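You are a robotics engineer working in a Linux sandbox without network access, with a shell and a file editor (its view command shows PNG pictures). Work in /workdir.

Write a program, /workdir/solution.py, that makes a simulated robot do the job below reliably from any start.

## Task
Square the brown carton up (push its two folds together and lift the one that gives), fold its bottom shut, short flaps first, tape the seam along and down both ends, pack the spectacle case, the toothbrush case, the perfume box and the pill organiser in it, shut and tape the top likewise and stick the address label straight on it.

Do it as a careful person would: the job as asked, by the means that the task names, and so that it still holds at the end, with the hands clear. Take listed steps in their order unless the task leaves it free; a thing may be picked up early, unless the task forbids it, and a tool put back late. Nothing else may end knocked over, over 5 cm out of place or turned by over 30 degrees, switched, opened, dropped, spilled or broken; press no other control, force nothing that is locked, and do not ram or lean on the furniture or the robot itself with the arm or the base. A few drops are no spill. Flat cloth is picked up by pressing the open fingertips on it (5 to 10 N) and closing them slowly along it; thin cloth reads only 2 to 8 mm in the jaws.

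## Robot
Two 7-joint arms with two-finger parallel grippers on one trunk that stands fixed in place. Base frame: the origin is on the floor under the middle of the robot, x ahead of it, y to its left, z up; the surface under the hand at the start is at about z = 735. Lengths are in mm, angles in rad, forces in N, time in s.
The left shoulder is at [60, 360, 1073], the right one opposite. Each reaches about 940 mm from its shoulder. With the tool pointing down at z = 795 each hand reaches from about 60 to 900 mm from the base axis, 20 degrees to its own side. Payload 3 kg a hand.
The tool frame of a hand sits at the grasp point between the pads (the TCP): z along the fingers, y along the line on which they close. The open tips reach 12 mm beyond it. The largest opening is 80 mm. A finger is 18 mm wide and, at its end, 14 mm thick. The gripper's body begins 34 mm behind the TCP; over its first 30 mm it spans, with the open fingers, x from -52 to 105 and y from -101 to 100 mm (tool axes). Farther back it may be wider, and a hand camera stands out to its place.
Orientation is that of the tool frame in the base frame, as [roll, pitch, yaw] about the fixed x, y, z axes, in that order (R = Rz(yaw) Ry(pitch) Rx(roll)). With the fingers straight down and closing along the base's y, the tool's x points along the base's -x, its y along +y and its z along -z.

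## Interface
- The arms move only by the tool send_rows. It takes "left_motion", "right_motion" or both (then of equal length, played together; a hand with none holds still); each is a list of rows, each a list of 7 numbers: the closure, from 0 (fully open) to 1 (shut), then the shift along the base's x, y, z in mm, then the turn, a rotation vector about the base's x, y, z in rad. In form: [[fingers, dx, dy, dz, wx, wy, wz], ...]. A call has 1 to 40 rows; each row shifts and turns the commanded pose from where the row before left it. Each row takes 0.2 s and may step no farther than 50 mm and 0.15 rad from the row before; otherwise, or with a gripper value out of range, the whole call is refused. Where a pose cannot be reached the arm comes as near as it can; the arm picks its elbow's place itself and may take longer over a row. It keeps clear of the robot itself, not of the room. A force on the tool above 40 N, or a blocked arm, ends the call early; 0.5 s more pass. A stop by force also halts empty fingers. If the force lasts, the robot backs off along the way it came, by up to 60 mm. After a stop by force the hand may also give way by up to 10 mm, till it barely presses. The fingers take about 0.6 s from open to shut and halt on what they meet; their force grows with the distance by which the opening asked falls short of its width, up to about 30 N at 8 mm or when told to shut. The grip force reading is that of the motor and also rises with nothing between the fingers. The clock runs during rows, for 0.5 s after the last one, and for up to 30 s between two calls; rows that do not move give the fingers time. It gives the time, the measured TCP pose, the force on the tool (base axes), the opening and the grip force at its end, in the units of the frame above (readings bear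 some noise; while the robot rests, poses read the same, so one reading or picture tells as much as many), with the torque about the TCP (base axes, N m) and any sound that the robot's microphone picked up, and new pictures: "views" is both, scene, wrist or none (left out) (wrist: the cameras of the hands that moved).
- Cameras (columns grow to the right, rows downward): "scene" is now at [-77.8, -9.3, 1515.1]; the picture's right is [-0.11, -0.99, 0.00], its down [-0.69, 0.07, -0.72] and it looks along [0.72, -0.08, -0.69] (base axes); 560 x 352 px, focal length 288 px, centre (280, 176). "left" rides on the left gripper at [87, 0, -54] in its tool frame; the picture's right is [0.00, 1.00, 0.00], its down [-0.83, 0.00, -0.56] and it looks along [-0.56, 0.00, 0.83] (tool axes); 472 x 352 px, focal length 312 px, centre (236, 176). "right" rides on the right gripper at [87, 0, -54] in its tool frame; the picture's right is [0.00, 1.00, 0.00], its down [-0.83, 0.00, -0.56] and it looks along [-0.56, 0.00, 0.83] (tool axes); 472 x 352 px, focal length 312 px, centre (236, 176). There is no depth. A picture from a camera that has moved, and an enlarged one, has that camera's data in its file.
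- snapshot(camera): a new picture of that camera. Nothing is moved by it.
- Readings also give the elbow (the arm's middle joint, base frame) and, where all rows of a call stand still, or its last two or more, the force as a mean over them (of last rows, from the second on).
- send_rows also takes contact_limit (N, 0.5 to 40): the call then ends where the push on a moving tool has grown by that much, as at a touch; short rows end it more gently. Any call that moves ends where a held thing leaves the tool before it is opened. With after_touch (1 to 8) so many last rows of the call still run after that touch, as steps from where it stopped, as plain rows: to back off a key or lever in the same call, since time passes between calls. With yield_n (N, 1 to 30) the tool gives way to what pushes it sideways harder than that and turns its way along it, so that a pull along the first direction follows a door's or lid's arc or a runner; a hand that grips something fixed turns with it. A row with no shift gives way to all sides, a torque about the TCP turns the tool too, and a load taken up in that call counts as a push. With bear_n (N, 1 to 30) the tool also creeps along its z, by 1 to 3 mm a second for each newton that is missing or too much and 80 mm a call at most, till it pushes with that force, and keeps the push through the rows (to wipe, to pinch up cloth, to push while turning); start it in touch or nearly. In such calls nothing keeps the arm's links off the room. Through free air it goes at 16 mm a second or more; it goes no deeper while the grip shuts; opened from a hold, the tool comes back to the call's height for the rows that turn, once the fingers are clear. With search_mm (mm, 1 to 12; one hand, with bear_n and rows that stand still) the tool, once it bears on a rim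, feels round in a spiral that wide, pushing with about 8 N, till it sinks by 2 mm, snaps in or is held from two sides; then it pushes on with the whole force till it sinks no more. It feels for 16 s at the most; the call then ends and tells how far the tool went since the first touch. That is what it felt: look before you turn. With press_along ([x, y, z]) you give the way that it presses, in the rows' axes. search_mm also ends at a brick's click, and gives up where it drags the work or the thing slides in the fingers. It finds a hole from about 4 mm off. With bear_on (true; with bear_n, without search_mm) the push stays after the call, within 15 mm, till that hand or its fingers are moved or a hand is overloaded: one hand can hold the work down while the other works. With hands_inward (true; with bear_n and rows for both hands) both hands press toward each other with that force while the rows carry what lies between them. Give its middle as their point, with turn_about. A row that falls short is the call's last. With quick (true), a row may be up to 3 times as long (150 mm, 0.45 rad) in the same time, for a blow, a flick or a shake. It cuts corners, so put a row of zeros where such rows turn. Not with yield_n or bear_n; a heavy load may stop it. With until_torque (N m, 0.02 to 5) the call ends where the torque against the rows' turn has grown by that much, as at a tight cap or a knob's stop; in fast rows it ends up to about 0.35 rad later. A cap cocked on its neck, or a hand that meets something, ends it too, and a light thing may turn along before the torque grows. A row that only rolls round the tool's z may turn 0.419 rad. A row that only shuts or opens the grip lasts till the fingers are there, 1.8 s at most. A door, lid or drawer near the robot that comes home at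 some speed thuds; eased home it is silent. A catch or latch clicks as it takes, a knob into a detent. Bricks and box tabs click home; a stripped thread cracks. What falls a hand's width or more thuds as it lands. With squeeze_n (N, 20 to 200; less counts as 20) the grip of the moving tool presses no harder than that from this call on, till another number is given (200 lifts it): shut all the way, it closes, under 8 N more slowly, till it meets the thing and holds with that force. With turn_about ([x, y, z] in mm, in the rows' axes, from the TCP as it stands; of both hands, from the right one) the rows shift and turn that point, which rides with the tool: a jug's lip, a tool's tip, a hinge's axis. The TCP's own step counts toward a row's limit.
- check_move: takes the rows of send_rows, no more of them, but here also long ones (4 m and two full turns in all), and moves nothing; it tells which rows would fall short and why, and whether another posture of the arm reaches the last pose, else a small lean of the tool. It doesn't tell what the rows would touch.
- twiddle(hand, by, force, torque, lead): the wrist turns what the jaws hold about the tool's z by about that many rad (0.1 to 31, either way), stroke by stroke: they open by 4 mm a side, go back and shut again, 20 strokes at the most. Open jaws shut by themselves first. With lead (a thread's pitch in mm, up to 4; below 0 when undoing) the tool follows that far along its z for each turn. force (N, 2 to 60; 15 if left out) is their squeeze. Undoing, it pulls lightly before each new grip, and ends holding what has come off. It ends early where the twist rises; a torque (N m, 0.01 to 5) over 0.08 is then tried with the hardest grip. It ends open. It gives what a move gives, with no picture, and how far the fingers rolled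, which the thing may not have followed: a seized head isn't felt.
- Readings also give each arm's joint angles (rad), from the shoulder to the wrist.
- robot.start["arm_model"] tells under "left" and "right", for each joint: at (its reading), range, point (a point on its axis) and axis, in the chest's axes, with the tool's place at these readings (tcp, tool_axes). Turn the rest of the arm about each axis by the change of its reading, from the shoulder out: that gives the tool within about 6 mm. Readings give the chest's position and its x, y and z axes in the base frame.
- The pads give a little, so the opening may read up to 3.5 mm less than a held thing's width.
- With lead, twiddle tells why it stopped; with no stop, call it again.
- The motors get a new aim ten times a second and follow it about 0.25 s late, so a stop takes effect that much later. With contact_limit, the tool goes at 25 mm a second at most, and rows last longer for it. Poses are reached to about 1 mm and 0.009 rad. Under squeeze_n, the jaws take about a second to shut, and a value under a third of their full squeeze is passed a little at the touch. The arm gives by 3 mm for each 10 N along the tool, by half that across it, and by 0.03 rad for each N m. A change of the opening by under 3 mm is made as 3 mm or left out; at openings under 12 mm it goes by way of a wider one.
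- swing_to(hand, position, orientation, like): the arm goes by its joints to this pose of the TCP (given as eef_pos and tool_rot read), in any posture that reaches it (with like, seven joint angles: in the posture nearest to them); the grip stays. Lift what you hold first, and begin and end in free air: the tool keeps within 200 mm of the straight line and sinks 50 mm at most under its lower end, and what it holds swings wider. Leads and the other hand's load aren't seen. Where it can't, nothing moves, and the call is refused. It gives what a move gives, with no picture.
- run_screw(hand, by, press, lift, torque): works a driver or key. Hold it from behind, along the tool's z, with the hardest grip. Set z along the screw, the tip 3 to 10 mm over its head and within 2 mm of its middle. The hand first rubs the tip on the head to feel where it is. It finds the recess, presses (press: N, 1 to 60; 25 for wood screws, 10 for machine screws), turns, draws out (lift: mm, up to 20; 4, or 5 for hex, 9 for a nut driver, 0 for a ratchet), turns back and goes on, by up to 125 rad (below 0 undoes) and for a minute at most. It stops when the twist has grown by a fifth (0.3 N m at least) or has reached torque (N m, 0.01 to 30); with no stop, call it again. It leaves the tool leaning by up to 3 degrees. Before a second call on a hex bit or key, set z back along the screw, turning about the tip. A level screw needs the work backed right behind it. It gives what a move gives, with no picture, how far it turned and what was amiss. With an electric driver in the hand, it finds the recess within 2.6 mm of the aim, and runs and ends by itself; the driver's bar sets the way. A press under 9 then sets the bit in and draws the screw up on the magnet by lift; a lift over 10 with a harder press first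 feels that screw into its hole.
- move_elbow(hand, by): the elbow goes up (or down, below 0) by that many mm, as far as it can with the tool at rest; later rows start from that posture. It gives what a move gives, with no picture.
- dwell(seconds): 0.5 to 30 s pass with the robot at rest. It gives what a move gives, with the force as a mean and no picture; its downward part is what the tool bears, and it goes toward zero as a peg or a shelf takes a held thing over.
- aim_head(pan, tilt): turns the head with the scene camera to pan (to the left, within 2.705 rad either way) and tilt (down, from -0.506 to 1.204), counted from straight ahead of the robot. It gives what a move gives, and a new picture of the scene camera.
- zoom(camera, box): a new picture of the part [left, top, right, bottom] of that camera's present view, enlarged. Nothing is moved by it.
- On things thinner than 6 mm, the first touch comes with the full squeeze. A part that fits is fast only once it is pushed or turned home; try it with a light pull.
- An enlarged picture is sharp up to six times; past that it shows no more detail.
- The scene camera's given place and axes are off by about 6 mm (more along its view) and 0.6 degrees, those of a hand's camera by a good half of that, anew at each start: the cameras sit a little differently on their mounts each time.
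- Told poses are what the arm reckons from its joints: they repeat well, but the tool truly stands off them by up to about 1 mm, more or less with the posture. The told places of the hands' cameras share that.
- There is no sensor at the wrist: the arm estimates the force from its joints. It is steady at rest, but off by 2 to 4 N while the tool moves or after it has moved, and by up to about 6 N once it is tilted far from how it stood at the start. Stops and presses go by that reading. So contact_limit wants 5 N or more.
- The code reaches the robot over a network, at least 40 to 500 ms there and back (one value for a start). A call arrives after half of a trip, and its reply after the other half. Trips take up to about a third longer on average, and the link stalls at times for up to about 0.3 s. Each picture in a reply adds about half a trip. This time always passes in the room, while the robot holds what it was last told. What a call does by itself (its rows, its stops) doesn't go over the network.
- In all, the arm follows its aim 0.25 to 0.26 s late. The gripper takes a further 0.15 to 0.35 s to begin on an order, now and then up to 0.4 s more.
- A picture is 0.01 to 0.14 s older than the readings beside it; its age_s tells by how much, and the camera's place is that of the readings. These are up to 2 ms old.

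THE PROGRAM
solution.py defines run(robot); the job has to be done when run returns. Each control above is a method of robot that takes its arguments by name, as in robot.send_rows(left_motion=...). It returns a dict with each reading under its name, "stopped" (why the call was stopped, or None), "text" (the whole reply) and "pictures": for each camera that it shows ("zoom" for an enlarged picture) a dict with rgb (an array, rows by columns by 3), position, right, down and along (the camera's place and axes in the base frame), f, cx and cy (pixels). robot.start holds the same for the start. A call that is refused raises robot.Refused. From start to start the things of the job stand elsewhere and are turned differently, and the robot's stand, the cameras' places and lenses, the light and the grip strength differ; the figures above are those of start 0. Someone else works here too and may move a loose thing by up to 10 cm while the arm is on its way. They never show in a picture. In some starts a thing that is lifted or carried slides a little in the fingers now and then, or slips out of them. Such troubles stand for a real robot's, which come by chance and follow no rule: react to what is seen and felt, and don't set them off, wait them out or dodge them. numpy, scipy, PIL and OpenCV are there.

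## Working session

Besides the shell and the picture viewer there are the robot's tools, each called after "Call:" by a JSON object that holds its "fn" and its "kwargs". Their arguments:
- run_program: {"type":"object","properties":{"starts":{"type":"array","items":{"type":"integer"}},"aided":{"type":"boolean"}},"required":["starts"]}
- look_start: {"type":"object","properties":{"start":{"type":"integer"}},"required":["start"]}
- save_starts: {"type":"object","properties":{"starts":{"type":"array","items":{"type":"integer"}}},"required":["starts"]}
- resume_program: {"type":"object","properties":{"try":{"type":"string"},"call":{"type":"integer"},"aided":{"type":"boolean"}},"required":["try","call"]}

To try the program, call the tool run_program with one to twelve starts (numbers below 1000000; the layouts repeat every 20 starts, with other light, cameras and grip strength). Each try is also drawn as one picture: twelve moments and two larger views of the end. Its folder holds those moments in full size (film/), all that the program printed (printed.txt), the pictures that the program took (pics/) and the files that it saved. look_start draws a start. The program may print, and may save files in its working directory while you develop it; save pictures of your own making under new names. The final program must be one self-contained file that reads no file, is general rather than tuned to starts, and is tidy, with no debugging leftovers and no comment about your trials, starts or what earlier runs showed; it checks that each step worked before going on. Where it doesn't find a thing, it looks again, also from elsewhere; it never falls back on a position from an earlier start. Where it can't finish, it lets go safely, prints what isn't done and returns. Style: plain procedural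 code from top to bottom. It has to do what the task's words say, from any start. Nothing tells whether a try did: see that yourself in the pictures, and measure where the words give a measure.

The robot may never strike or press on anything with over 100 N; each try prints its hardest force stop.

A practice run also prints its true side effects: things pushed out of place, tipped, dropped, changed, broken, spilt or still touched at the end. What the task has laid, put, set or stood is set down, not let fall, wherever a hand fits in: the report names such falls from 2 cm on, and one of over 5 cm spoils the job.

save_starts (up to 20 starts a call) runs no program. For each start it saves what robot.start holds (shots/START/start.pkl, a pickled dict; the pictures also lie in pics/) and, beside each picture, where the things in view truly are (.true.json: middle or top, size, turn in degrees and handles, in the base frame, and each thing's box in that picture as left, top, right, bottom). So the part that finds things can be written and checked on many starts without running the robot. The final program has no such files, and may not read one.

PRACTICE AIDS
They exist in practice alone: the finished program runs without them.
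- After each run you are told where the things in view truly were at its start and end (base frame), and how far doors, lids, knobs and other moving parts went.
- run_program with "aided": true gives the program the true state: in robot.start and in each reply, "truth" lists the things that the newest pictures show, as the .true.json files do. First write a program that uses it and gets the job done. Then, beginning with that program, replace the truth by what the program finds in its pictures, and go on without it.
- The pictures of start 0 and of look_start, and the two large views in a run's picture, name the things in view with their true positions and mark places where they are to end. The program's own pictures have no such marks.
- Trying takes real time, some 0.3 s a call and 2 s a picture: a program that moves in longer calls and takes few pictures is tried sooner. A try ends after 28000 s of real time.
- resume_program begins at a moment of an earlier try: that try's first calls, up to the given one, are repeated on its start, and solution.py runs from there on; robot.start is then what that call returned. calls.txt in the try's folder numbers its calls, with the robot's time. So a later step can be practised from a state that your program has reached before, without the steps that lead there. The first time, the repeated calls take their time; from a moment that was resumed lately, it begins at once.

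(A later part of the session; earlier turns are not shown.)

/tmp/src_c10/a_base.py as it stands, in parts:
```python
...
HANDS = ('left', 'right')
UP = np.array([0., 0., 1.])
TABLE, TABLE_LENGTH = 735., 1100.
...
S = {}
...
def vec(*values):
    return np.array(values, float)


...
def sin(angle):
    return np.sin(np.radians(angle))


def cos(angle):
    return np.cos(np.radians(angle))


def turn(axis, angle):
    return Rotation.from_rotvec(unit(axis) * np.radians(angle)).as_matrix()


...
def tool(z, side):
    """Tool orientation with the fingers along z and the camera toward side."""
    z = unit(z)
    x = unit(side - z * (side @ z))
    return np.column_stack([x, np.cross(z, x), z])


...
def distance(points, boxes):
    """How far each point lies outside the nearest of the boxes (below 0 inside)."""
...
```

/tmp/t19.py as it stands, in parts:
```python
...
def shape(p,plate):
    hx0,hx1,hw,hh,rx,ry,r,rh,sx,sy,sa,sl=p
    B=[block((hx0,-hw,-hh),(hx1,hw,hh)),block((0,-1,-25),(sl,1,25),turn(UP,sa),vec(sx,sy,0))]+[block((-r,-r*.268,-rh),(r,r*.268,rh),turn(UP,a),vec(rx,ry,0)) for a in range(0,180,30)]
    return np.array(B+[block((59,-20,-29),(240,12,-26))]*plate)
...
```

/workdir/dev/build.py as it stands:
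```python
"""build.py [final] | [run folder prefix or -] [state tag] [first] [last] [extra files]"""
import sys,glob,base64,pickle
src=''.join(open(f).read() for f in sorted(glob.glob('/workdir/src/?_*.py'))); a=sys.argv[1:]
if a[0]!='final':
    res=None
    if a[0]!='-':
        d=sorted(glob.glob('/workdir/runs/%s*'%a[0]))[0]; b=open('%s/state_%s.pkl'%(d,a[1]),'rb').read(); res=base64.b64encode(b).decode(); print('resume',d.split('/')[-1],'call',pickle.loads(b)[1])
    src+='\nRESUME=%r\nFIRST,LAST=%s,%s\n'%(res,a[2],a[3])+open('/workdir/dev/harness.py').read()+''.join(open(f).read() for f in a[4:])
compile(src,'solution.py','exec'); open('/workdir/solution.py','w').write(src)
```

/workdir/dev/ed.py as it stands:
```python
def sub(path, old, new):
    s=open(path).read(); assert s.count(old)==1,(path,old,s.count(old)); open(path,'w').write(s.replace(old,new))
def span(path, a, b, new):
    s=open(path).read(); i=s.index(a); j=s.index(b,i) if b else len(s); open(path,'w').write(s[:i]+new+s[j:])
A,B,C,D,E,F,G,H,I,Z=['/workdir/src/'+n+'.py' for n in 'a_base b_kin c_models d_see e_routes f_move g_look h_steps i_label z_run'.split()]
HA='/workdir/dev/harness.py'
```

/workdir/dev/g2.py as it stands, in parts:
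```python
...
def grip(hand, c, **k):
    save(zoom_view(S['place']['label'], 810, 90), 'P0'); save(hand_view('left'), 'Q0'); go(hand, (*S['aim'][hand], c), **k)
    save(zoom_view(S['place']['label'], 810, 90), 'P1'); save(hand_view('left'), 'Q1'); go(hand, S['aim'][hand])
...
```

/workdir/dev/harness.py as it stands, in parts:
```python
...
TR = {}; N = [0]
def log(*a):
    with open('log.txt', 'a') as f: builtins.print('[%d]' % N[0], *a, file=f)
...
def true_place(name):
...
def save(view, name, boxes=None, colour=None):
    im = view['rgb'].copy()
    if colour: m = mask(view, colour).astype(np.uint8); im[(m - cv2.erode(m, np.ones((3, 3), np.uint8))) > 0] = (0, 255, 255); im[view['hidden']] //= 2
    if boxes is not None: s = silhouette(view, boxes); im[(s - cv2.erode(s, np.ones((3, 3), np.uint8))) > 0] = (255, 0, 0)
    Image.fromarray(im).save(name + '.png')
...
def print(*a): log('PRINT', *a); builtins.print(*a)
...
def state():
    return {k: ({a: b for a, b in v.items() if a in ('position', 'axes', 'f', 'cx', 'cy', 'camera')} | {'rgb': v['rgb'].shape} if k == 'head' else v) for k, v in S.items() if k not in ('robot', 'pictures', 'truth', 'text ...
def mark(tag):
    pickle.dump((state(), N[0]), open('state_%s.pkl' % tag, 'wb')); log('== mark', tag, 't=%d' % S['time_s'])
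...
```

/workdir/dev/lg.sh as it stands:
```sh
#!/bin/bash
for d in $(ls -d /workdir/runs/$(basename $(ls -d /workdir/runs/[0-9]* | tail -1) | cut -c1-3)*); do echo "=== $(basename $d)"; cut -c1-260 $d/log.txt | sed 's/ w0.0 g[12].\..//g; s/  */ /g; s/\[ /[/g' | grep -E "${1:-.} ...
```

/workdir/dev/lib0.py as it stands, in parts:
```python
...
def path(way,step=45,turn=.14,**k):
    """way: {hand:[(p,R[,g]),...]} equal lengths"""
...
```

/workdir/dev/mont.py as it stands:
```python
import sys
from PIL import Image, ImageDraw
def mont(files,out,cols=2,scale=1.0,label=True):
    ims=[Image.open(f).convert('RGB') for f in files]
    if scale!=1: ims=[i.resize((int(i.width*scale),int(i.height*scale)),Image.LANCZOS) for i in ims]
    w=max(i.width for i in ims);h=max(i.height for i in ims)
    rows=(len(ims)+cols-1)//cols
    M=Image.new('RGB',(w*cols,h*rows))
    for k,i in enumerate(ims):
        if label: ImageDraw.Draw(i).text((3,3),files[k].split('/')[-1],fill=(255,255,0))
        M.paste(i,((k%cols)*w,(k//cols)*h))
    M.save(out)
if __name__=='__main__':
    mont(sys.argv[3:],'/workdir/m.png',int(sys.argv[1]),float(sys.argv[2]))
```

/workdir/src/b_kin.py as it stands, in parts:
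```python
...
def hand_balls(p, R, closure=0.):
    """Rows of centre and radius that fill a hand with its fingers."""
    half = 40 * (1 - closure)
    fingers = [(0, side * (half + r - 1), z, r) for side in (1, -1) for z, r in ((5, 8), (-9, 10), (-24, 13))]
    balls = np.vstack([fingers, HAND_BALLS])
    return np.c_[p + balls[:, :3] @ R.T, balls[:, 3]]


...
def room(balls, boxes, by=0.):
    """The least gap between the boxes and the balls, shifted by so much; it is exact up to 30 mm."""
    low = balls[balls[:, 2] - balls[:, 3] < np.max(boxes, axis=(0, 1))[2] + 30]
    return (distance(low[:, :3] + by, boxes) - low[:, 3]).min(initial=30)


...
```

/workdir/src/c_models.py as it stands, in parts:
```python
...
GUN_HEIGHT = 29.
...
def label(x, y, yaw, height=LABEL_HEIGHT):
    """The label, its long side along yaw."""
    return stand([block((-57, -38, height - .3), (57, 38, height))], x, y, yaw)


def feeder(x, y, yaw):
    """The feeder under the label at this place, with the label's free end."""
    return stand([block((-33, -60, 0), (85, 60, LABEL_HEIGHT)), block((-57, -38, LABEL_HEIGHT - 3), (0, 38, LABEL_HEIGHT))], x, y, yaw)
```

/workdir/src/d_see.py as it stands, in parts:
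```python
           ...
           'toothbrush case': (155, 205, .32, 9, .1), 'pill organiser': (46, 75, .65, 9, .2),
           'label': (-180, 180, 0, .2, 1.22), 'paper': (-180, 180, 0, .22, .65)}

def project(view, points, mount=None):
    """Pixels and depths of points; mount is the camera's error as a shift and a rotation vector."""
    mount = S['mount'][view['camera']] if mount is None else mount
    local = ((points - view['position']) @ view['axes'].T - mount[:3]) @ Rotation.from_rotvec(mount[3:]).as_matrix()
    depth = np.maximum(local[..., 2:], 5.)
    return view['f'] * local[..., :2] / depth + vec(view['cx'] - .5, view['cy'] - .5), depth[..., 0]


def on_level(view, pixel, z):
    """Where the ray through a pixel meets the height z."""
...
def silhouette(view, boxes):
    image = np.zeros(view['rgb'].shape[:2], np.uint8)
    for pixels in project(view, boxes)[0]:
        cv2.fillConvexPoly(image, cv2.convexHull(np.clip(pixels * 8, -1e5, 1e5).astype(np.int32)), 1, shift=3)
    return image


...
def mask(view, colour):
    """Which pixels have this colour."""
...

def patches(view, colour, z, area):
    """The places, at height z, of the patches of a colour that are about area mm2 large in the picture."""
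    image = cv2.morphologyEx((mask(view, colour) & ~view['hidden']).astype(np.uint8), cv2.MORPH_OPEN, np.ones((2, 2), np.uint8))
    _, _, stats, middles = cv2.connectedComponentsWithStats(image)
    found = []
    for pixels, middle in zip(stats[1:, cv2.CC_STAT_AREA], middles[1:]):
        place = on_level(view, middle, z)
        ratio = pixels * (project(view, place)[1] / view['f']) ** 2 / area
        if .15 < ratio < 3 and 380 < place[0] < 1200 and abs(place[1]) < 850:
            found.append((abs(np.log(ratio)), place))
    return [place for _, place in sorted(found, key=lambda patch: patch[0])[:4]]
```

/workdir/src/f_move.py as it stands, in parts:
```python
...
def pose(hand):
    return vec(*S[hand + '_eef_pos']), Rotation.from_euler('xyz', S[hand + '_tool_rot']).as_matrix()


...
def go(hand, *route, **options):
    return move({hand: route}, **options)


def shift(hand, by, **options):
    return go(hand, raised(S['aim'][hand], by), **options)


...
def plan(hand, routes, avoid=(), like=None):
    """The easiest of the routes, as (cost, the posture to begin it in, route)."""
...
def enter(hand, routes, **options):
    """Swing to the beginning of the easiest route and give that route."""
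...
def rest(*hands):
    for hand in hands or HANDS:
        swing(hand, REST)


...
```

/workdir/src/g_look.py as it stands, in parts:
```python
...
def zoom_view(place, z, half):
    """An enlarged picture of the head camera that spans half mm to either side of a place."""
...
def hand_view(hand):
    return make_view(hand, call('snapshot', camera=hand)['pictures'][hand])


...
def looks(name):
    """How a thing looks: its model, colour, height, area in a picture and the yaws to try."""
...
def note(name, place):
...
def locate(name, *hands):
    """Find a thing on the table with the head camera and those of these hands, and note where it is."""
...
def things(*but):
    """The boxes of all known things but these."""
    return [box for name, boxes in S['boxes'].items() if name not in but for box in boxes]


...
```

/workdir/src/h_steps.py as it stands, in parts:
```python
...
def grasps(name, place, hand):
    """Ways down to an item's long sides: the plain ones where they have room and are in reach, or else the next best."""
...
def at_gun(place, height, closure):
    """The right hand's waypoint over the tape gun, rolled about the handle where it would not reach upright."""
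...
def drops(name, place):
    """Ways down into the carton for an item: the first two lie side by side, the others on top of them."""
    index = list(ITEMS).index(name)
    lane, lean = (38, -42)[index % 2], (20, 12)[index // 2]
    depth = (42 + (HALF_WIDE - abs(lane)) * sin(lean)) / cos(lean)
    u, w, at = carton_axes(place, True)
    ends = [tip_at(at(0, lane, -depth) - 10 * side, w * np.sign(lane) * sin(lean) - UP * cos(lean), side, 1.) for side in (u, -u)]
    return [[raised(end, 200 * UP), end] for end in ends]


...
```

```bash
cd /workdir; cat > /tmp/u1.py <<'E'
import glob,pickle,numpy as np
exec(''.join(open(f).read() for f in sorted(glob.glob('/workdir/src/?_*.py'))))
np.set_printoptions(precision=1,suppress=True,linewidth=200)
def load(run,tag):
    s,n=pickle.load(open('/workdir/runs/%s/state_%s.pkl'%(run,tag),'rb')); S.update(s); return n
E
cat > /tmp/u2.py <<'E'
exec(open('/tmp/u1.py').read())
load('093_start56',9)
name='perfume box'; place=vec(727.8,304.6,-51.3); note(name,place); print(S['place'])
for w in grasps(name,place,'left'):
    g=w[1]; print(g[0],g[1].T*100,g[2],room(hand_balls(*g),things(name)), plan('left',[w])[0])
    b=hand_balls(*g); d=distance(b[:,:3],S['boxes']['label'])-b[:,3]; print(d)
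E
python3 /tmp/u2.py; python3 - <<'E'
from PIL import Image
b=Image.open('/workdir/runs/093_start56/film.png'); b.crop((0,600,1280,1000)).save('/workdir/m.png')
E
```

```text
{'flat carton': array([736.2, -32.2,  -0.3]), 'spectacle case': array([619.6, 313.9,  92.1]), 'perfume box': array([727.8, 304.6, -51.3]), 'toothbrush case': array([ 689.8, -372.6,   87.7]), 'pill organiser': array([ 601.5, -427.2,  -53.6]), 'tape gun': array([ 809.5, -307.6,  -79.3]), 'label': array([963.2, -52.4,  -2.4]), 'carton': array([672.1, -11.7,  57.7])}
[727.8 304.6 770. ] [[  62.5  -78.     0. ]
 [ -78.   -62.5   -0. ]
 [   0.     0.  -100. ]] 0.13749999999999996 30.0 1.951382279678716
[351.3 349.4 346.5 357.  355.3 352.9 351.2 349.  344.8 342.6 340.  337.8 337.1 334.9 336.2 334.1 337.  334.9 337.7 335.6 382.2 383.7 290.2 255.9]
[727.8 304.6 770. ] [[ -62.5   78.     0. ]
 [  78.    62.5    0. ]
 [   0.     0.  -100. ]] 0.13749999999999996 30.0 0.37200671418923204
[357.  355.3 352.9 351.3 349.4 346.5 337.7 335.6 337.  334.9 336.2 334.1 337.1 334.9 340.  337.8 344.8 342.6 351.2 349.  308.5 310.3 399.6 427.1]
```

View /workdir/m.png

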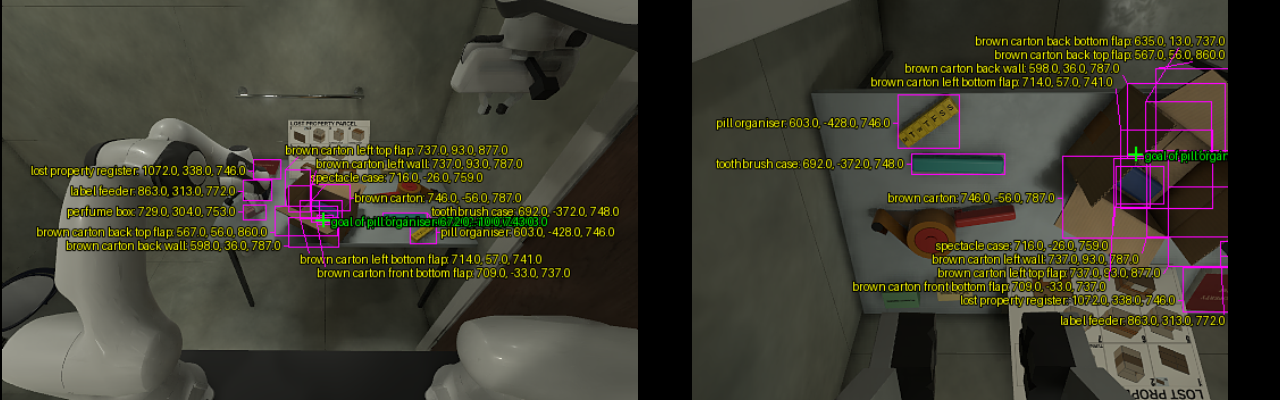

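```bash
cd /workdir; grep -h "label" runs/093_start56/log.txt | cut -c1-200; for d in runs/09[13]_*; do grep -h -m1 "^\[[0-9]*\] label" $d/log.txt | cut -c1-150; done; ls runs/093_start56/f03[3-9]* runs/093_start56/f04[0-2]*; python3 dev/mont.py 2 1 runs/093_start56/pics/003_scene.png $(ls runs/093_start56/f03[7-9]_0.png runs/093_start56/f04[0-1]_0.png 2>/dev/null| tail -3)
```

```text
[36] label  [963.2 -52.4  -2.4] err [ 126.2 -365.4   -2.4] [0.6, 0.47, 0.6, 0.47]
[36] label  [848.5 165.2   1.1] err [0.5 0.2 0.1] [1.0, 1.0]
[36] label  [880.9 313.3   6. ] err [-1.1 -0.7  0. ] [1.0, 1.0]
[37] label  [819.  357.2 -18.4] err [-1.   0.2  0.6] [0.99, 0.94]
[36] label  [837.6 212.9  -0. ] err [ 0.6 -0.1 -0. ] [1.0, 1.0]
[36] label  [908.4 298.8  17.1] err [ 0.4 -0.2  0.1] [1.0, 1.0]
[36] label  [948.2 222.5  17.6] err [ 1.2 -0.5 -0.4] [1.0, 0.99]
[38] label  [836.5 315.2   0.1] err [-0.5  2.2  0.1] [1.0, 1.0]
[36] label  [900.  306.8  -6.3] err [-1.   0.8 -0.3] [1.0, 0.98]
[36] label  [875.1 103.7  10.7] err [   5.1 -161.3   -1.3] [0.6, 0.64, 0.6, 0.64]
[37] label  [813.3 202.   -2.7] err [-0.7  2.   0.3] [1.0, 1.0]
[36] label  [963.2 -52.4  -2.4] err [ 126.2 -365.4   -2.4] [0.6, 0.47, 0.6, 0.47]
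[36] label  [883.5 332.7  -1.4] err [-2.5  0.7  0.6] [0.61, 1.0]
[36] label  [838.7 324.  -13.4] err [-1.3  1.   0.6] [1.0, 0.98]
[37] label  [877.2 208.2 -16.1] err [-0.8  0.2 -0.1] [1.0, 0.99, 0.4, 0.52]
runs/093_start56/f034_0.png
runs/093_start56/f036_0.png
runs/093_start56/f037_0.pngls: cannot access 'runs/093_start56/f04[0-2]*': No such file or directory
```

View /workdir/m.png

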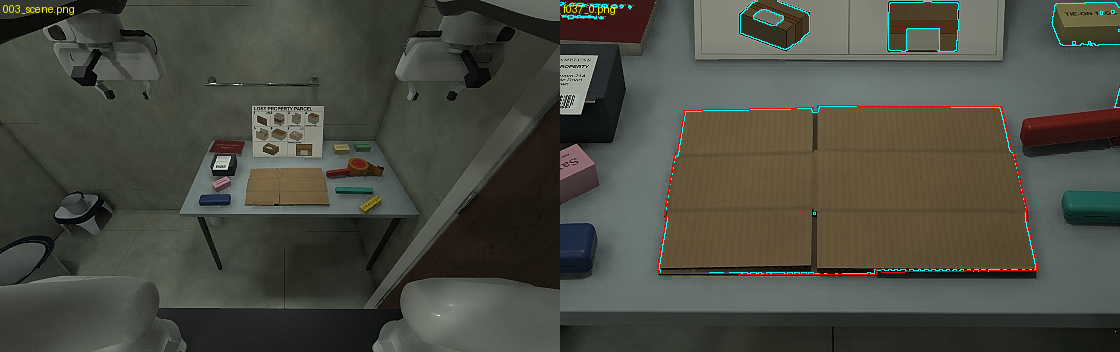

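```bash
cd /workdir; python3 - <<'E'
exec(open('/workdir/dev/ed.py').read())
sub(D,'''def patches(view''','''def on_feeder(view, place):
    """The share of the feeder round a label at this place that is darker than paper, as it should be."""
    rim = (silhouette(view, feeder(*place[:2], 0)) > silhouette(view, label(*place[:2], 0))) & ~view['hidden']
    return (rim & ~mask(view, 'paper')).sum() / max(rim.sum(), 1)


def patches(view''')
E
cat runs/093_start56/pics/003_scene.json | head -c 600; cat > /tmp/u3.py <<'E'
exec(open('/tmp/u1.py').read())
import json,os,re
from PIL import Image
for d in sorted(glob.glob('/workdir/runs/08[5-9]*')+glob.glob('/workdir/runs/09*')):
    if not os.path.exists(d+'/state_1.pkl') or not os.path.exists(d+'/pics/003_scene.png'): continue
    load(os.path.basename(d),1)
    v=dict(S['head']); v['rgb']=np.array(Image.open(d+'/pics/003_scene.png').convert('RGB')); v['hidden']=np.zeros(v['rgb'].shape[:2],bool)
    _,colour,z,area,_=looks('label')
    image = cv2.morphologyEx(mask(v, colour).astype(np.uint8), cv2.MORPH_OPEN, np.ones((2, 2), np.uint8))
    _, _, stats, middles = cv2.connectedComponentsWithStats(image); o=[]
    for pixels, middle in zip(stats[1:, cv2.CC_STAT_AREA], middles[1:]):
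        place = on_level(v, middle, z); ratio = pixels * (project(v, place)[1] / v['f']) ** 2 / area
        if .15 < ratio < 3 and 380 < place[0] < 1200 and abs(place[1]) < 850: o.append('(%d,%d r%.1f f%.2f)'%(place[0],place[1],ratio,on_feeder(v,place)))
    print(d[-7:],S['place']['label'][:2].astype(int),*o)
E
python3 /tmp/u3.py
```

```text
{"position": [-75.4, 0.2, 1518.5], "right": [0.0015, -1.0, 0.0], "down": [-0.6596, -0.001, -0.7516], "along": [0.7516, 0.0011, -0.6596], "f": 214.6, "cx": 280.0, "cy": 176.0, "age_s": 0.123}start15 [949 221] (1198,-215 r0.3 f0.12) (964,-171 r0.4 f0.08) (947,216 r0.8 f0.79)
_start2 [899 251] (1181,127 r0.3 f0.38) (1184,-128 r0.4 f0.09) (1118,-237 r1.8 f0.14) (982,102 r0.8 f0.12) (980,-37 r0.8 f0.11) (978,-236 r0.6 f0.17) (968,-91 r0.5 f0.08) (896,245 r0.9 f0.81)
_start1 [872 323] (955,-53 r1.1 f0.12) (928,65 r0.9 f0.10) (933,-130 r0.4 f0.08) (864,313 r0.9 f0.80)
_start2 [898 251] (1185,-126 r0.4 f0.07) (1118,-236 r1.8 f0.14) (982,101 r0.6 f0.13) (979,-35 r0.8 f0.10) (979,-236 r0.6 f0.17) (967,-91 r0.5 f0.08) (897,246 r0.9 f0.84)
_start3 [836 315] (828,307 r1.0 f0.79) (807,-48 r0.5 f0.59)
start12 [808 272] (798,263 r1.1 f0.69)
start13 [838 112] (832,108 r1.1 f0.78)
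start15 [948 221] (1198,-215 r0.3 f0.12) (964,-171 r0.4 f0.07) (947,216 r0.8 f0.79)
_start6 [887 249] (883,242 r0.9 f0.72)
start15 [948 221] (1198,-215 r0.3 f0.12) (964,-171 r0.4 f0.07) (947,216 r0.8 f0.79)
_start6 [887 249] (883,242 r0.9 f0.72)
start40 [848 165] (1176,-167 r0.3 f0.30) (993,-171 r2.7 f0.17) (1161,-64 r0.2 f0.34) (1032,9 r0.2 f0.30) (930,-5 r1.0 f0.09) (844,159 r1.0 f0.81)
start44 [880 313] (955,-53 r2.3 f0.09) (876,305 r0.9 f0.78)
start45 [819 357] (1108,199 r0.2 f0.38) (1147,-49 r0.3 f0.10) (932,157 r0.6 f0.17) (953,31 r0.4 f0.13) (929,-35 r0.4 f0.09) (817,343 r0.8 f0.83)
start47 [837 212] (984,-129 r2.3 f0.12) (829,207 r1.0 f0.75)
start48 [908 298] (1113,-250 r0.4 f0.34) (993,-67 r0.7 f0.12) (988,-131 r0.3 f0.08) (959,61 r0.4 f0.14) (905,294 r0.8 f0.80)
start55 [948 222] (939,216 r1.0 f0.70)
start40 [848 165] (993,-176 r2.5 f0.18) (962,-20 r1.4 f0.12) (1060,15 r0.3 f0.26) (845,159 r0.9 f0.83)
start50 [899 306] (1014,-255 r0.5 f0.19) (994,-55 r0.5 f0.11) (965,85 r0.3 f0.11) (894,297 r0.8 f0.82)
start51 [875 103] (1141,-35 r0.2 f0.22) (1136,-92 r0.3 f0.12) (1120,71 r0.2 f0.22) (1005,-198 r0.6 f0.24) (861,259 r1.1 f0.63)
start54 [813 201] (807,196 r1.0 f0.84) (774,-112 r0.3 f0.63)
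start56 [963 -52] (826,305 r1.2 f0.68) (802,-31 r1.2 f0.63)
start57 [883 332] (1143,-66 r0.4 f0.11) (1081,-180 r1.9 f0.15) (964,151 r0.6 f0.15) (952,21 r0.7 f0.11) (933,-37 r0.5 f0.08) (937,-178 r0.4 f0.19) (874,324 r0.9 f0.83)
start58 [838 323] (833,316 r1.0 f0.83)
start59 [877 208] (871,201 r1.0 f0.86)
```

```bash
cd /workdir; python3 - <<'E'
exec(open('/workdir/dev/ed.py').read())
sub(D,"that is darker than paper, as it should be","that is dark, as it should be")
sub(D,"(rim & ~mask(view, 'paper'))","(rim & ~mask(view, 'not dark'))")
sub(D,"'paper': (-180, 180, 0, .22, .65)}","'paper': (-180, 180, 0, .22, .65), 'not dark': (-180, 180, 0, 9, .65)}")
E
python3 /tmp/u3.py | sed 's/([0-9-]*,[0-9-]* r[0-9.]* f0.[012][0-9])//g'
```

```text
start15 [949 221]   (947,216 r0.8 f0.79)
_start2 [899 251]        (896,245 r0.9 f0.79)
_start1 [872 323]    (864,313 r0.9 f0.80)
_start2 [898 251]       (897,246 r0.9 f0.82)
_start3 [836 315] (828,307 r1.0 f0.79) 
start12 [808 272] (798,263 r1.1 f0.69)
start13 [838 112] (832,108 r1.1 f0.78)
start15 [948 221]   (947,216 r0.8 f0.79)
_start6 [887 249] (883,242 r0.9 f0.72)
start15 [948 221]   (947,216 r0.8 f0.79)
_start6 [887 249] (883,242 r0.9 f0.72)
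start40 [848 165]      (844,159 r1.0 f0.81)
start44 [880 313]  (876,305 r0.9 f0.78)
start45 [819 357]      (817,343 r0.8 f0.83)
start47 [837 212]  (829,207 r1.0 f0.74)
start48 [908 298]     (905,294 r0.8 f0.80)
start55 [948 222] (939,216 r1.0 f0.68)
start40 [848 165]    (845,159 r0.9 f0.83)
start50 [899 306]    (894,297 r0.8 f0.82)
start51 [875 103]     (861,259 r1.1 f0.63)
start54 [813 201] (807,196 r1.0 f0.84) 
start56 [963 -52] (826,305 r1.2 f0.67) 
start57 [883 332]       (874,324 r0.9 f0.83)
start58 [838 323] (833,316 r1.0 f0.83)
start59 [877 208] (871,201 r1.0 f0.85)
```

```bash
cd /workdir; rm -rf /tmp/src_c11; cp -r src /tmp/src_c11; python3 - <<'E'
exec(open('/workdir/dev/ed.py').read())
sub(D,"and abs(place[1]) < 850:","and abs(place[1]) < 850 and (colour != 'label' or on_feeder(view, place) > .45):")
sub(H,"lane, lean = (38, -42)[index % 2], (20, 12)[index // 2]","lane, lean = (38, -40)[index % 2], (15, 12)[index // 2]")
E
cat > dev/g3.py <<'E'

def extra_step():
    S['aim'] = {h: pose(h) for h in HANDS}; S['closure']['right'] = .38
    S.update(S['robot'].start); S['aim'] = {h: pose(h) for h in HANDS}
    grip('right', .38)
    p = S['place']['tape gun']
    go('right', at_gun(p, 200, .38)); v = hand_view('right'); save(v, 'g_hand', None, 'gun'); log(TR['red tape gun'])
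    rest('right')
    z = zoom_view(p, TABLE + 29, 260); save(z, 'g_zoom', None, 'gun'); log(TR['red tape gun'])
    pickle.dump(dict(views=[z, v], S=state(), TR=dict(TR)), open('gun.pkl', 'wb'))
E
python3 dev/build.py 093_start51 5 5 5 dev/g3.py
```

```text
resume 093_start51 call 144
```

Call:
{"fn": "resume_program", "kwargs": {"try": "093_start51", "call": 154, "aided": true}}

```text
start 51: the program ran to its end; ended at 261 s after 5 calls; force stops 0; side effects: lp carton back bottom is still touched; lp carton front bottom is still touched; picture: runs/095_start51/film.png
truly, at the start (base frame, mm): brown carton middle [681.0, 51.0, 737.0], turned -87.0 degrees; spectacle case middle [734.0, 364.0, 752.0], turned 178.0 degrees; brown carton inside top [637.0, 49.0, 823.0], turned -87.0 degrees; toothbrush case middle [699.0, -358.0, 748.0], turned -94.0 degrees; perfume box middle [700.0, 249.0, 753.0], turned -137.0 degrees; pill organiser middle [641.0, -369.0, 746.0], turned -93.0 degrees; address label middle [870.0, 265.0, 810.0], turned -78.0 degrees; brown carton back bottom flap middle [597.0, -124.0, 747.0], turned to 0.0 degrees (shut 90.0, open 0.0); brown carton back wall middle [691.0, -118.0, 747.0], turned to 178.0 degrees (shut 90.0, open 0.0); brown carton back top flap middle [785.0, -113.0, 747.0], turned to 0.0 degrees (shut 90.0, open 0.0); brown carton front bottom flap middle [588.0, 46.0, 737.0], turned to 0.0 degrees (shut 90.0, open 0.0); brown carton left bottom flap middle [589.0, 81.0, 744.0], turned to 0.0 degrees (shut 90.0, open 0.0); brown carton left wall middle [679.0, 86.0, 744.0], turned to 2.0 degrees (shut 90.0, open 0.0); brown carton left top flap middle [769.0, 92.0, 744.0], turned to 0.0 degrees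 (shut 90.0, open 0.0); red tape gun middle [817.0, -394.0, 764.0], turned -89.0 degrees; label feeder middle [895.0, 270.0, 772.0], turned -78.0 degrees
truly, at the end (base frame, mm): brown carton middle [626.0, -71.0, 871.0], turned -47.0 degrees; spectacle case middle [734.0, 364.0, 752.0], turned 178.0 degrees; brown carton inside top [690.0, -13.0, 916.0], turned -47.0 degrees; toothbrush case middle [704.0, -378.0, 748.0], turned -94.0 degrees; perfume box middle [720.0, 269.0, 753.0], turned -137.0 degrees; pill organiser middle [641.0, -369.0, 746.0], turned -93.0 degrees; address label middle [870.0, 265.0, 810.0], turned -78.0 degrees; brown carton left bottom flap middle [637.0, 45.0, 918.0], turned to 90.0 degrees (shut 90.0, open 0.0); brown carton back bottom flap middle [722.0, 17.0, 922.0], turned to 90.3 degrees (shut 90.0, open 0.0); brown carton front bottom flap middle [658.0, -42.0, 922.0], turned to 90.3 degrees (shut 90.0, open 0.0); brown carton left wall middle [608.0, 77.0, 871.0], turned to 89.9 degrees (shut 90.0, open 0.0); brown carton back wall middle [754.0, 46.0, 871.0], turned to 90.1 degrees (shut 90.0, open 0.0); brown carton right bottom flap middle [744.0, -70.0, 918.0], turned to 90.0 degrees (shut 90.0, open 0.0); brown carton left top flap middle [608.0, 77.0, 781.0], turned to -0.0 degrees (shut 90.0, open 0.0); brown carton back top flap middle [753.0, 45.0, 778.0], turned to 2.7 degrees (shut 90.0, open 0.0); brown carton front top flap middle [626.0, -72.0, 778.0], turned to -0.2 degrees (shut 90.0, open 0.0)
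truly, parts that move: brown carton back bottom flap turns from 90 (shut) to 0 (open) degrees: 0 at the start, -0.6 to 90.3 on the way, 90.3 at the end; brown carton back wall turns from 90 (shut) to 0 (open) degrees: 178 at the start, 50.7 to 178 on the way, 90.1 at the end; brown carton back top flap turns from 90 (shut) to 0 (open) degrees: 0 at the start, -0.1 to 2.9 on the way, 2.7 at the end; brown carton front bottom flap turns from 90 (shut) to 0 (open) degrees: 0 at the start, -1.4 to 90.3 on the way, 90.3 at the end; brown carton left bottom flap turns from 90 (shut) to 0 (open) degrees: 0 at the start, 0 to 98.8 on the way, 90 at the end; brown carton left wall turns from 90 (shut) to 0 (open) degrees: 2 at the start, 2 to 129.3 on the way, 89.9 at the end; brown carton left top flap turns from 90 (shut) to 0 (open) degrees: 0 at the start, 0 to 0 on the way, -0 at the end; brown carton front top flap turns from 90 (shut) to 0 (open) degrees: 0 at the start, -0.3 to 1.9 on the way, -0.2 at the end
```

```bash
cd /workdir; dev/lg.sh . | tail; python3 dev/mont.py 2 1 runs/095*/g_zoom.png runs/095*/g_hand.png
```

```text
=== 095_start51
[147] {'name': 'red tape gun', 'centre': [792.0, -404.0, 764.0], 'size': [307.0, 125.0, 58.0], 'yaw': -87.0, 'tilt': 0, 'foot_top_z': [735.0, 793.0], 'handles': [[770.0, -312.0, 764.0]]}
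[149] {'name': 'red tape gun', 'centre': [792.0, -404.0, 764.0], 'size': [307.0, 125.0, 58.0], 'yaw': -87.0, 'tilt': 0, 'foot_top_z': [735.0, 793.0], 'handles': [[770.0, -312.0, 764.0]]}
```

View /workdir/m.png

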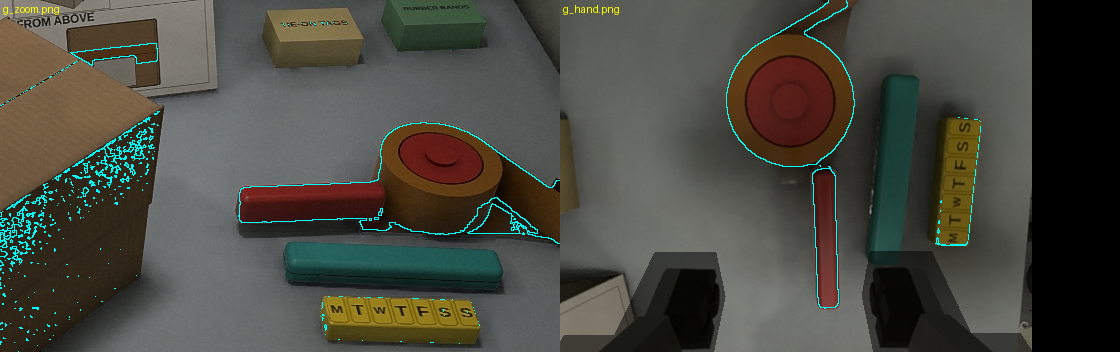

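```bash
cd /workdir; cat > dev/g4.py <<'E'

def pivot_route(place, side):
    """From the lying gun's butt up to where it hangs; side: camera toward the nose (1) or the butt (-1)."""
    def at(swung, above, pitch):
        frame = turn(UP, place[2]) @ turn(vec(1, 0, 0), -22 * sin(swung) * sin(place[2]))
        return (vec(place[0], place[1], TABLE + GUN_HEIGHT) + frame @ vec(245 - 275 * cos(swung), 0, 275 * sin(swung) + above),
                frame @ tool(vec(sin(pitch), 0, -cos(pitch)), vec(side, 0, 0)), 1.)
    return at

def tr(tag):
    zoom_view(S['place']['tape gun'], 850, 400); t = TR['red tape gun']; p, R = pose('right')
    h, c = vec(*t['handles'][0]), vec(*t['centre']); d = c - h
    log(tag, 'p', p, 'h-p', h - p, 'dir', d, 'down %.0f' % np.degrees(np.arcsin(-d[2] / np.linalg.norm(d))), t['tilt'], t['foot_top_z'], 'F', S['right_contact_force'], S['right_ft_torque'], S['right_width'])

def extra_step():
    place = locate('tape gun')
    at = pivot_route(place, 1)
    way = [(*at(0, 150, 0)[:2], .38), (*at(0, 0, 0)[:2], .38)] + [at(s, 0, 0) for s in range(0, 61, 10)] + [at(70, 60, 0)]
    log(plan('right', [way])[:2])
    enter('right', [way]); locate('tape gun', 'right'); go('right', way[1], step=10); grip('right', 1.); tr('grasp')
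    for w in way[3:]: go('right', w, step=12); tr('up')
    for pitch in (-15, -30, -45): go('right', at(70, 60, pitch), angle=.08); tr('pitch %d' % pitch)
    for pitch in (-15, 15, 30): go('right', at(70, 60, pitch), angle=.08); tr('pitch %d' % pitch)
    for s in (50, 30, 15, 5, 0): go('right', at(s, 0, 0), step=10); tr('down')
    grip('right', .38)
E
python3 dev/build.py - - 0 1 dev/g4.py
```

```text
(no output)
```

Call:
{"fn": "run_program", "kwargs": {"starts": [49], "aided": true}}

```text
start 49: the program ran to its end; ended at 78 s after 66 calls; force stops 0; side effects: lp gun is still touched; picture: runs/096_start49/film.png
truly, at the start (base frame, mm): brown carton middle [737.0, 53.0, 737.0], turned -90.0 degrees; spectacle case middle [595.0, 297.0, 752.0], turned -89.0 degrees; brown carton inside top [692.0, 53.0, 823.0], turned -90.0 degrees; toothbrush case middle [692.0, -372.0, 748.0], turned -92.0 degrees; perfume box middle [735.0, 301.0, 753.0], turned 102.0 degrees; pill organiser middle [617.0, -357.0, 746.0], turned -93.0 degrees; address label middle [837.0, 313.0, 810.0], turned -90.0 degrees; brown carton back bottom flap middle [643.0, -117.0, 747.0], turned to 0.0 degrees (shut 90.0, open 0.0); brown carton left bottom flap middle [647.0, 88.0, 744.0], turned to 0.0 degrees (shut 90.0, open 0.0); brown carton back wall middle [737.0, -117.0, 747.0], turned to 178.0 degrees (shut 90.0, open 0.0); label feeder middle [863.0, 313.0, 772.0], turned -90.0 degrees; brown carton left wall middle [737.0, 88.0, 744.0], turned to 2.0 degrees (shut 90.0, open 0.0); brown carton front bottom flap middle [643.0, 53.0, 737.0], turned to 0.0 degrees (shut 90.0, open 0.0); brown carton back top flap middle [831.0, -117.0, 747.0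], turned to 0.0 degrees (shut 90.0, open 0.0); red tape gun middle [846.0, -396.0, 764.0], turned -80.0 degrees; brown carton left top flap middle [827.0, 88.0, 744.0], turned to 0.0 degrees (shut 90.0, open 0.0)
truly, at the end (base frame, mm): spectacle case middle [595.0, 297.0, 752.0], turned -89.0 degrees; brown carton inside top [692.0, 53.0, 823.0], turned -90.0 degrees; toothbrush case middle [692.0, -372.0, 748.0], turned -92.0 degrees; perfume box middle [735.0, 301.0, 753.0], turned 102.0 degrees; pill organiser middle [617.0, -357.0, 746.0], turned -93.0 degrees; address label middle [837.0, 313.0, 810.0], turned -90.0 degrees; red tape gun middle [790.0, -472.0, 951.0], turned -9.0 degrees
truly, parts that move: brown carton back bottom flap turns from 90 (shut) to 0 (open) degrees: 0 at the start, 0 to 0 on the way, 0 at the end; brown carton left bottom flap turns from 90 (shut) to 0 (open) degrees: 0 at the start, 0 to 0 on the way, 0 at the end; brown carton back wall turns from 90 (shut) to 0 (open) degrees: 178 at the start, 178 to 178 on the way, 178 at the end; brown carton left wall turns from 90 (shut) to 0 (open) degrees: 2 at the start, 2 to 2 on the way, 2 at the end; brown carton front bottom flap turns from 90 (shut) to 0 (open) degrees: 0 at the start, 0 to 0 on the way, 0 at the end; brown carton back top flap turns from 90 (shut) to 0 (open) degrees: 0 at the start, 0 to 0 on the way, 0 at the end; brown carton left top flap turns from 90 (shut) to 0 (open) degrees: 0 at the start, 0 to 0 on the way, 0 at the end; brown carton front top flap turns from 90 (shut) to 0 (open) degrees: 0 at the start, 0 to 0 on the way, 0 at the end
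```

```bash
cd /workdir; dev/lg.sh . | tail -n +9
```

```text
[38] label [836.6 315.2 0.2] err [-0.4 2.2 0.2] [1.0, 1.0]
[38] == mark 1 t=34
[39] tape gun [811.8 -305.6 -80.3] err [-1.2 1.4 -0.3] [0.78, 0.77]
[39] (np.float64(8.047700384905275), array([0.8, 1.4, -1.5, 1.2, 1.4, 1.6, -2.1]))
[44] tape gun ('right',) [811.6 -303.4 -79.9] err [-1.4 3.6 0.1] [0.99]
[47] grasp p [806.6 -275.4 764.7] h-p [5.4 -31.6 -0.7] dir [33. -89. 0.] down -0 0 [735.0, 793.0] F [-0.4, 0.4, -0.7] [0.05, -0.14, 0.42] 22.0
[49] up p [803.8 -279.6 812.1] h-p [6.2 -31.4 -6.1] dir [33. -88. -15.] down 9 10 [733.0, 849.0] F [0.1, 0.7, -3.6] [0.49, 0.38, 0.32] 22.0
[51] up p [797.2 -293.6 857.4] h-p [6.8 -28.4 -11.4] dir [35. -83. -29.] down 18 21 [731.0, 903.0] F [0.3, 1.1, -3.4] [0.39, 0.29, 0.08] 22.0
[53] up p [787.1 -315.5 899. ] h-p [7.9 -26.5 -16. ] dir [39. -75. -43.] down 27 32 [729.0, 952.0] F [0.3, 1.8, -3.9] [0.46, 0.3, 0.31] 22.0
[55] up p [774.9 -345.6 935.6] h-p [9.1 -24.4 -17.6] dir [42. -72. -47.] down 29 36 [749.0, 992.0] F [-0.4, 1.9, -4.5] [0.4, 0.33, 0.14] 22.0
[57] up p [764. -382.1 966.3] h-p [9. -23.9 -18.3] dir [44. -71. -45.] down 28 37 [780.0, 1026.0] F [-0.6, 1.2, -3.6] [0.46, 0.25, 0.22] 22.0
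[59] up p [754.2 -424.5 990. ] h-p [11.8 -19.5 -24. ] dir [48. -57. -59.] down 38 49 [763.0, 1052.0] F [0.2, 2.6, -3.5] [0.61, 0.36, 0.28] 22.0
[61] up p [727.8 -473. 1062.4] h-p [12.2 -17. -24.4] dir [51. -49. -64.] down 42 55 [822.0, 1126.0] F [0.0, 1.9, -4.2] [0.39, 0.35, 0.25] 22.0
[63] pitch -15 p [728.3 -473. 1063. ] h-p [12.7 -9. -29. ] dir [51. -28. -75.] down 52 69 [794.0, 1124.0] F [-0.9, 2.8, -2.9] [-0.19, 0.43, 0.0] 22.0
[65] pitch -30 p [728.2 -473.1 1063.1] h-p [11.8 -0.9 -30.1] dir [49. -4. -81.] down 59 83 [784.0, 1120.0] F [-0.7, 2.2, -2.9] [-0.1, 0.3, 0.2] 22.0
[66] send_rows the right wrist leant on something, up to 33 N | stopped in row 2 (right hand): the arm was blocked; the commanded pose is now the measured one
[66] FAILED RuntimeError('a move was stopped: stopped in row 2 (right hand): the arm was blocked; the commanded pose is now the measured one') [('extra_step', 1844), ('go', 744), ('move', 1802), ('move', 739)]
[66] l p[434.7 359.3 1329.5] F[-1.5 1.3 0.8] w80.2 g0.1 r p[728.3 -469.4 1062.3] F[0.5 1.4 -1.5] w22.0 g41.9 the right wrist leant on something, up to 33 N | stopped in row 2 (right hand): the arm was blocked; the commanded pose is now the measured one
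```

```bash
cd /workdir; cat > dev/g4.py <<'E'

def hanging_route(place, side):
    route = []
    for swung, above in [(angle, 0) for angle in range(0, 61, 10)] + [(60, 75)]:
        frame = turn(UP, place[2]) @ turn(vec(1, 0, 0), -22 * sin(swung) * sin(place[2]))
        route.append((vec(place[0], place[1], TABLE + GUN_HEIGHT) + frame @ vec(245 - 275 * cos(swung), 0, 275 * sin(swung) + above),
                      frame @ tool(vec(sin(swung / 2.2), 0, -cos(swung / 2.2)), vec(side, 0, 0)), 1.))
    return route

def tr(tag):
    zoom_view(S['place']['tape gun'], 850, 400); t = TR['red tape gun']; p, R = pose('right')
    h, c = vec(*t['handles'][0]), vec(*t['centre']); d = c - h
    log(tag, 'p', p, 'h-p', (h - p) @ R, 'dir', d @ R, t['tilt'], t['foot_top_z'], 'F', S['right_contact_force'], S['right_width'], S['right_grasp_force'])

def flip(place, goal, tag):
    up, down = hanging_route(place, 1), hanging_route(goal, -1)[::-1]
    way = [(up[0][0] + 150 * UP, up[0][1], .38), (*up[0][:2], .38)] + up
    log(plan('right', [way])[:2], plan('right', [down])[:2])
    enter('right', [way]); go('right', way[1], step=10); grip('right', 1., squeeze_n=20); S['held']['right'] = up[0][:2]; tr('grasp')
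    go('right', *up, step=12); tr('up')
    enter('right', [down]); tr('turned')
    for w in down[1:]: go('right', w, step=8); tr('down')
    del S['held']['right']; grip('right', .62, squeeze_n=200); grip('right', .38); shift('right', 150 * UP)
    enter('right', [[at_gun(goal, 170, .38)]]); v = hand_view('right'); save(v, tag + '_hand', None, 'gun')
    z = zoom_view(goal, TABLE + 29, 260); save(z, tag + '_zoom', None, 'gun'); log(TR['red tape gun'])
    pickle.dump(dict(views=[z, v], S=state(), TR=dict(TR)), open(tag + '.pkl', 'wb'))

def extra_step():
    place = locate('tape gun'); log(place)
    flip(place, place, 'a'); mark('flipped')
    flip(true_place('tape gun'), place, 'b')
E
python3 dev/build.py - - 0 1 dev/g4.py
```

```text
(no output)
```

Call:
{"fn": "run_program", "kwargs": {"starts": [49], "aided": true}}

```text
start 49: the program ran to its end; ended at 171 s after 113 calls; force stops 0; side effects: none; picture: runs/097_start49/film.png
truly, at the start (base frame, mm): brown carton middle [737.0, 53.0, 737.0], turned -90.0 degrees; spectacle case middle [595.0, 297.0, 752.0], turned -89.0 degrees; brown carton inside top [692.0, 53.0, 823.0], turned -90.0 degrees; toothbrush case middle [692.0, -372.0, 748.0], turned -92.0 degrees; perfume box middle [735.0, 301.0, 753.0], turned 102.0 degrees; pill organiser middle [617.0, -357.0, 746.0], turned -93.0 degrees; address label middle [837.0, 313.0, 810.0], turned -90.0 degrees; brown carton back bottom flap middle [643.0, -117.0, 747.0], turned to 0.0 degrees (shut 90.0, open 0.0); brown carton left bottom flap middle [647.0, 88.0, 744.0], turned to 0.0 degrees (shut 90.0, open 0.0); brown carton back wall middle [737.0, -117.0, 747.0], turned to 178.0 degrees (shut 90.0, open 0.0);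 label feeder middle [863.0, 313.0, 772.0], turned -90.0 degrees; brown carton left wall middle [737.0, 88.0, 744.0], turned to 2.0 degrees (shut 90.0, open 0.0); brown carton front bottom flap middle [643.0, 53.0, 737.0], turned to 0.0 degrees (shut 90.0, open 0.0); brown carton back top flap middle [831.0, -117.0, 747.0], turned to 0.0 degrees (shut 90.0, open 0.0); red tape gun middle [846.0, -396.0, 764.0], turned -80.0 degrees; brown carton left top flap middle [827.0, 88.0, 744.0], turned to 0.0 degrees (shut 90.0, open 0.0)
truly, at the end (base frame, mm): spectacle case middle [595.0, 297.0, 752.0], turned -89.0 degrees; brown carton inside top [692.0, 53.0, 823.0], turned -90.0 degrees; toothbrush case middle [692.0, -372.0, 748.0], turned -92.0 degrees; perfume box middle [735.0, 301.0, 753.0], turned 102.0 degrees; pill organiser middle [617.0, -357.0, 746.0], turned -93.0 degrees; address label middle [837.0, 313.0, 810.0], turned -90.0 degrees; red tape gun middle [846.0, -412.0, 764.0], turned -80.0 degrees; brown carton right top flap middle [827.0, -152.0, 740.0], turned to -0.0 degrees (shut 90.0, open 0.0); pack of tie-on tags middle [1052.0, -382.0, 752.0], turned -87.0 degrees; brown carton right wall middle [737.0, -152.0, 740.0], turned to 2.0 degrees (shut 90.0, open 0.0); brown carton back top flap middle [831.0, -117.0, 747.0], turned to 0.0 degrees (shut 90.0, open 0.0); brown carton back wall middle [737.0, -117.0, 747.0], turned to 178.0 degrees (shut 90.0, open 0.0); pack of rubber bands middle [1082.0, -522.0, 752.0], turned -87.0 degrees; brown carton back bottom flap middle [643.0, -117.0, 747.0], turned to 0.0 degrees (shut 90.0, open 0.0); leaflet middle [1079.0, -42.0, 868.0], turned -90.0 degrees
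truly, parts that move: brown carton back bottom flap turns from 90 (shut) to 0 (open) degrees: 0 at the start, 0 to 0 on the way, 0 at the end; brown carton left bottom flap turns from 90 (shut) to 0 (open) degrees: 0 at the start, 0 to 0 on the way, 0 at the end; brown carton back wall turns from 90 (shut) to 0 (open) degrees: 178 at the start, 178 to 178 on the way, 178 at the end; brown carton left wall turns from 90 (shut) to 0 (open) degrees: 2 at the start, 2 to 2 on the way, 2 at the end; brown carton front bottom flap turns from 90 (shut) to 0 (open) degrees: 0 at the start, 0 to 0 on the way, 0 at the end; brown carton back top flap turns from 90 (shut) to 0 (open) degrees: 0 at the start, 0 to 0 on the way, 0 at the end; brown carton left top flap turns from 90 (shut) to 0 (open) degrees: 0 at the start, 0 to 0 on the way, 0 at the end; brown carton front top flap turns from 90 (shut) to 0 (open) degrees: 0 at the start, 0 to 0 on the way, 0 at the end
```

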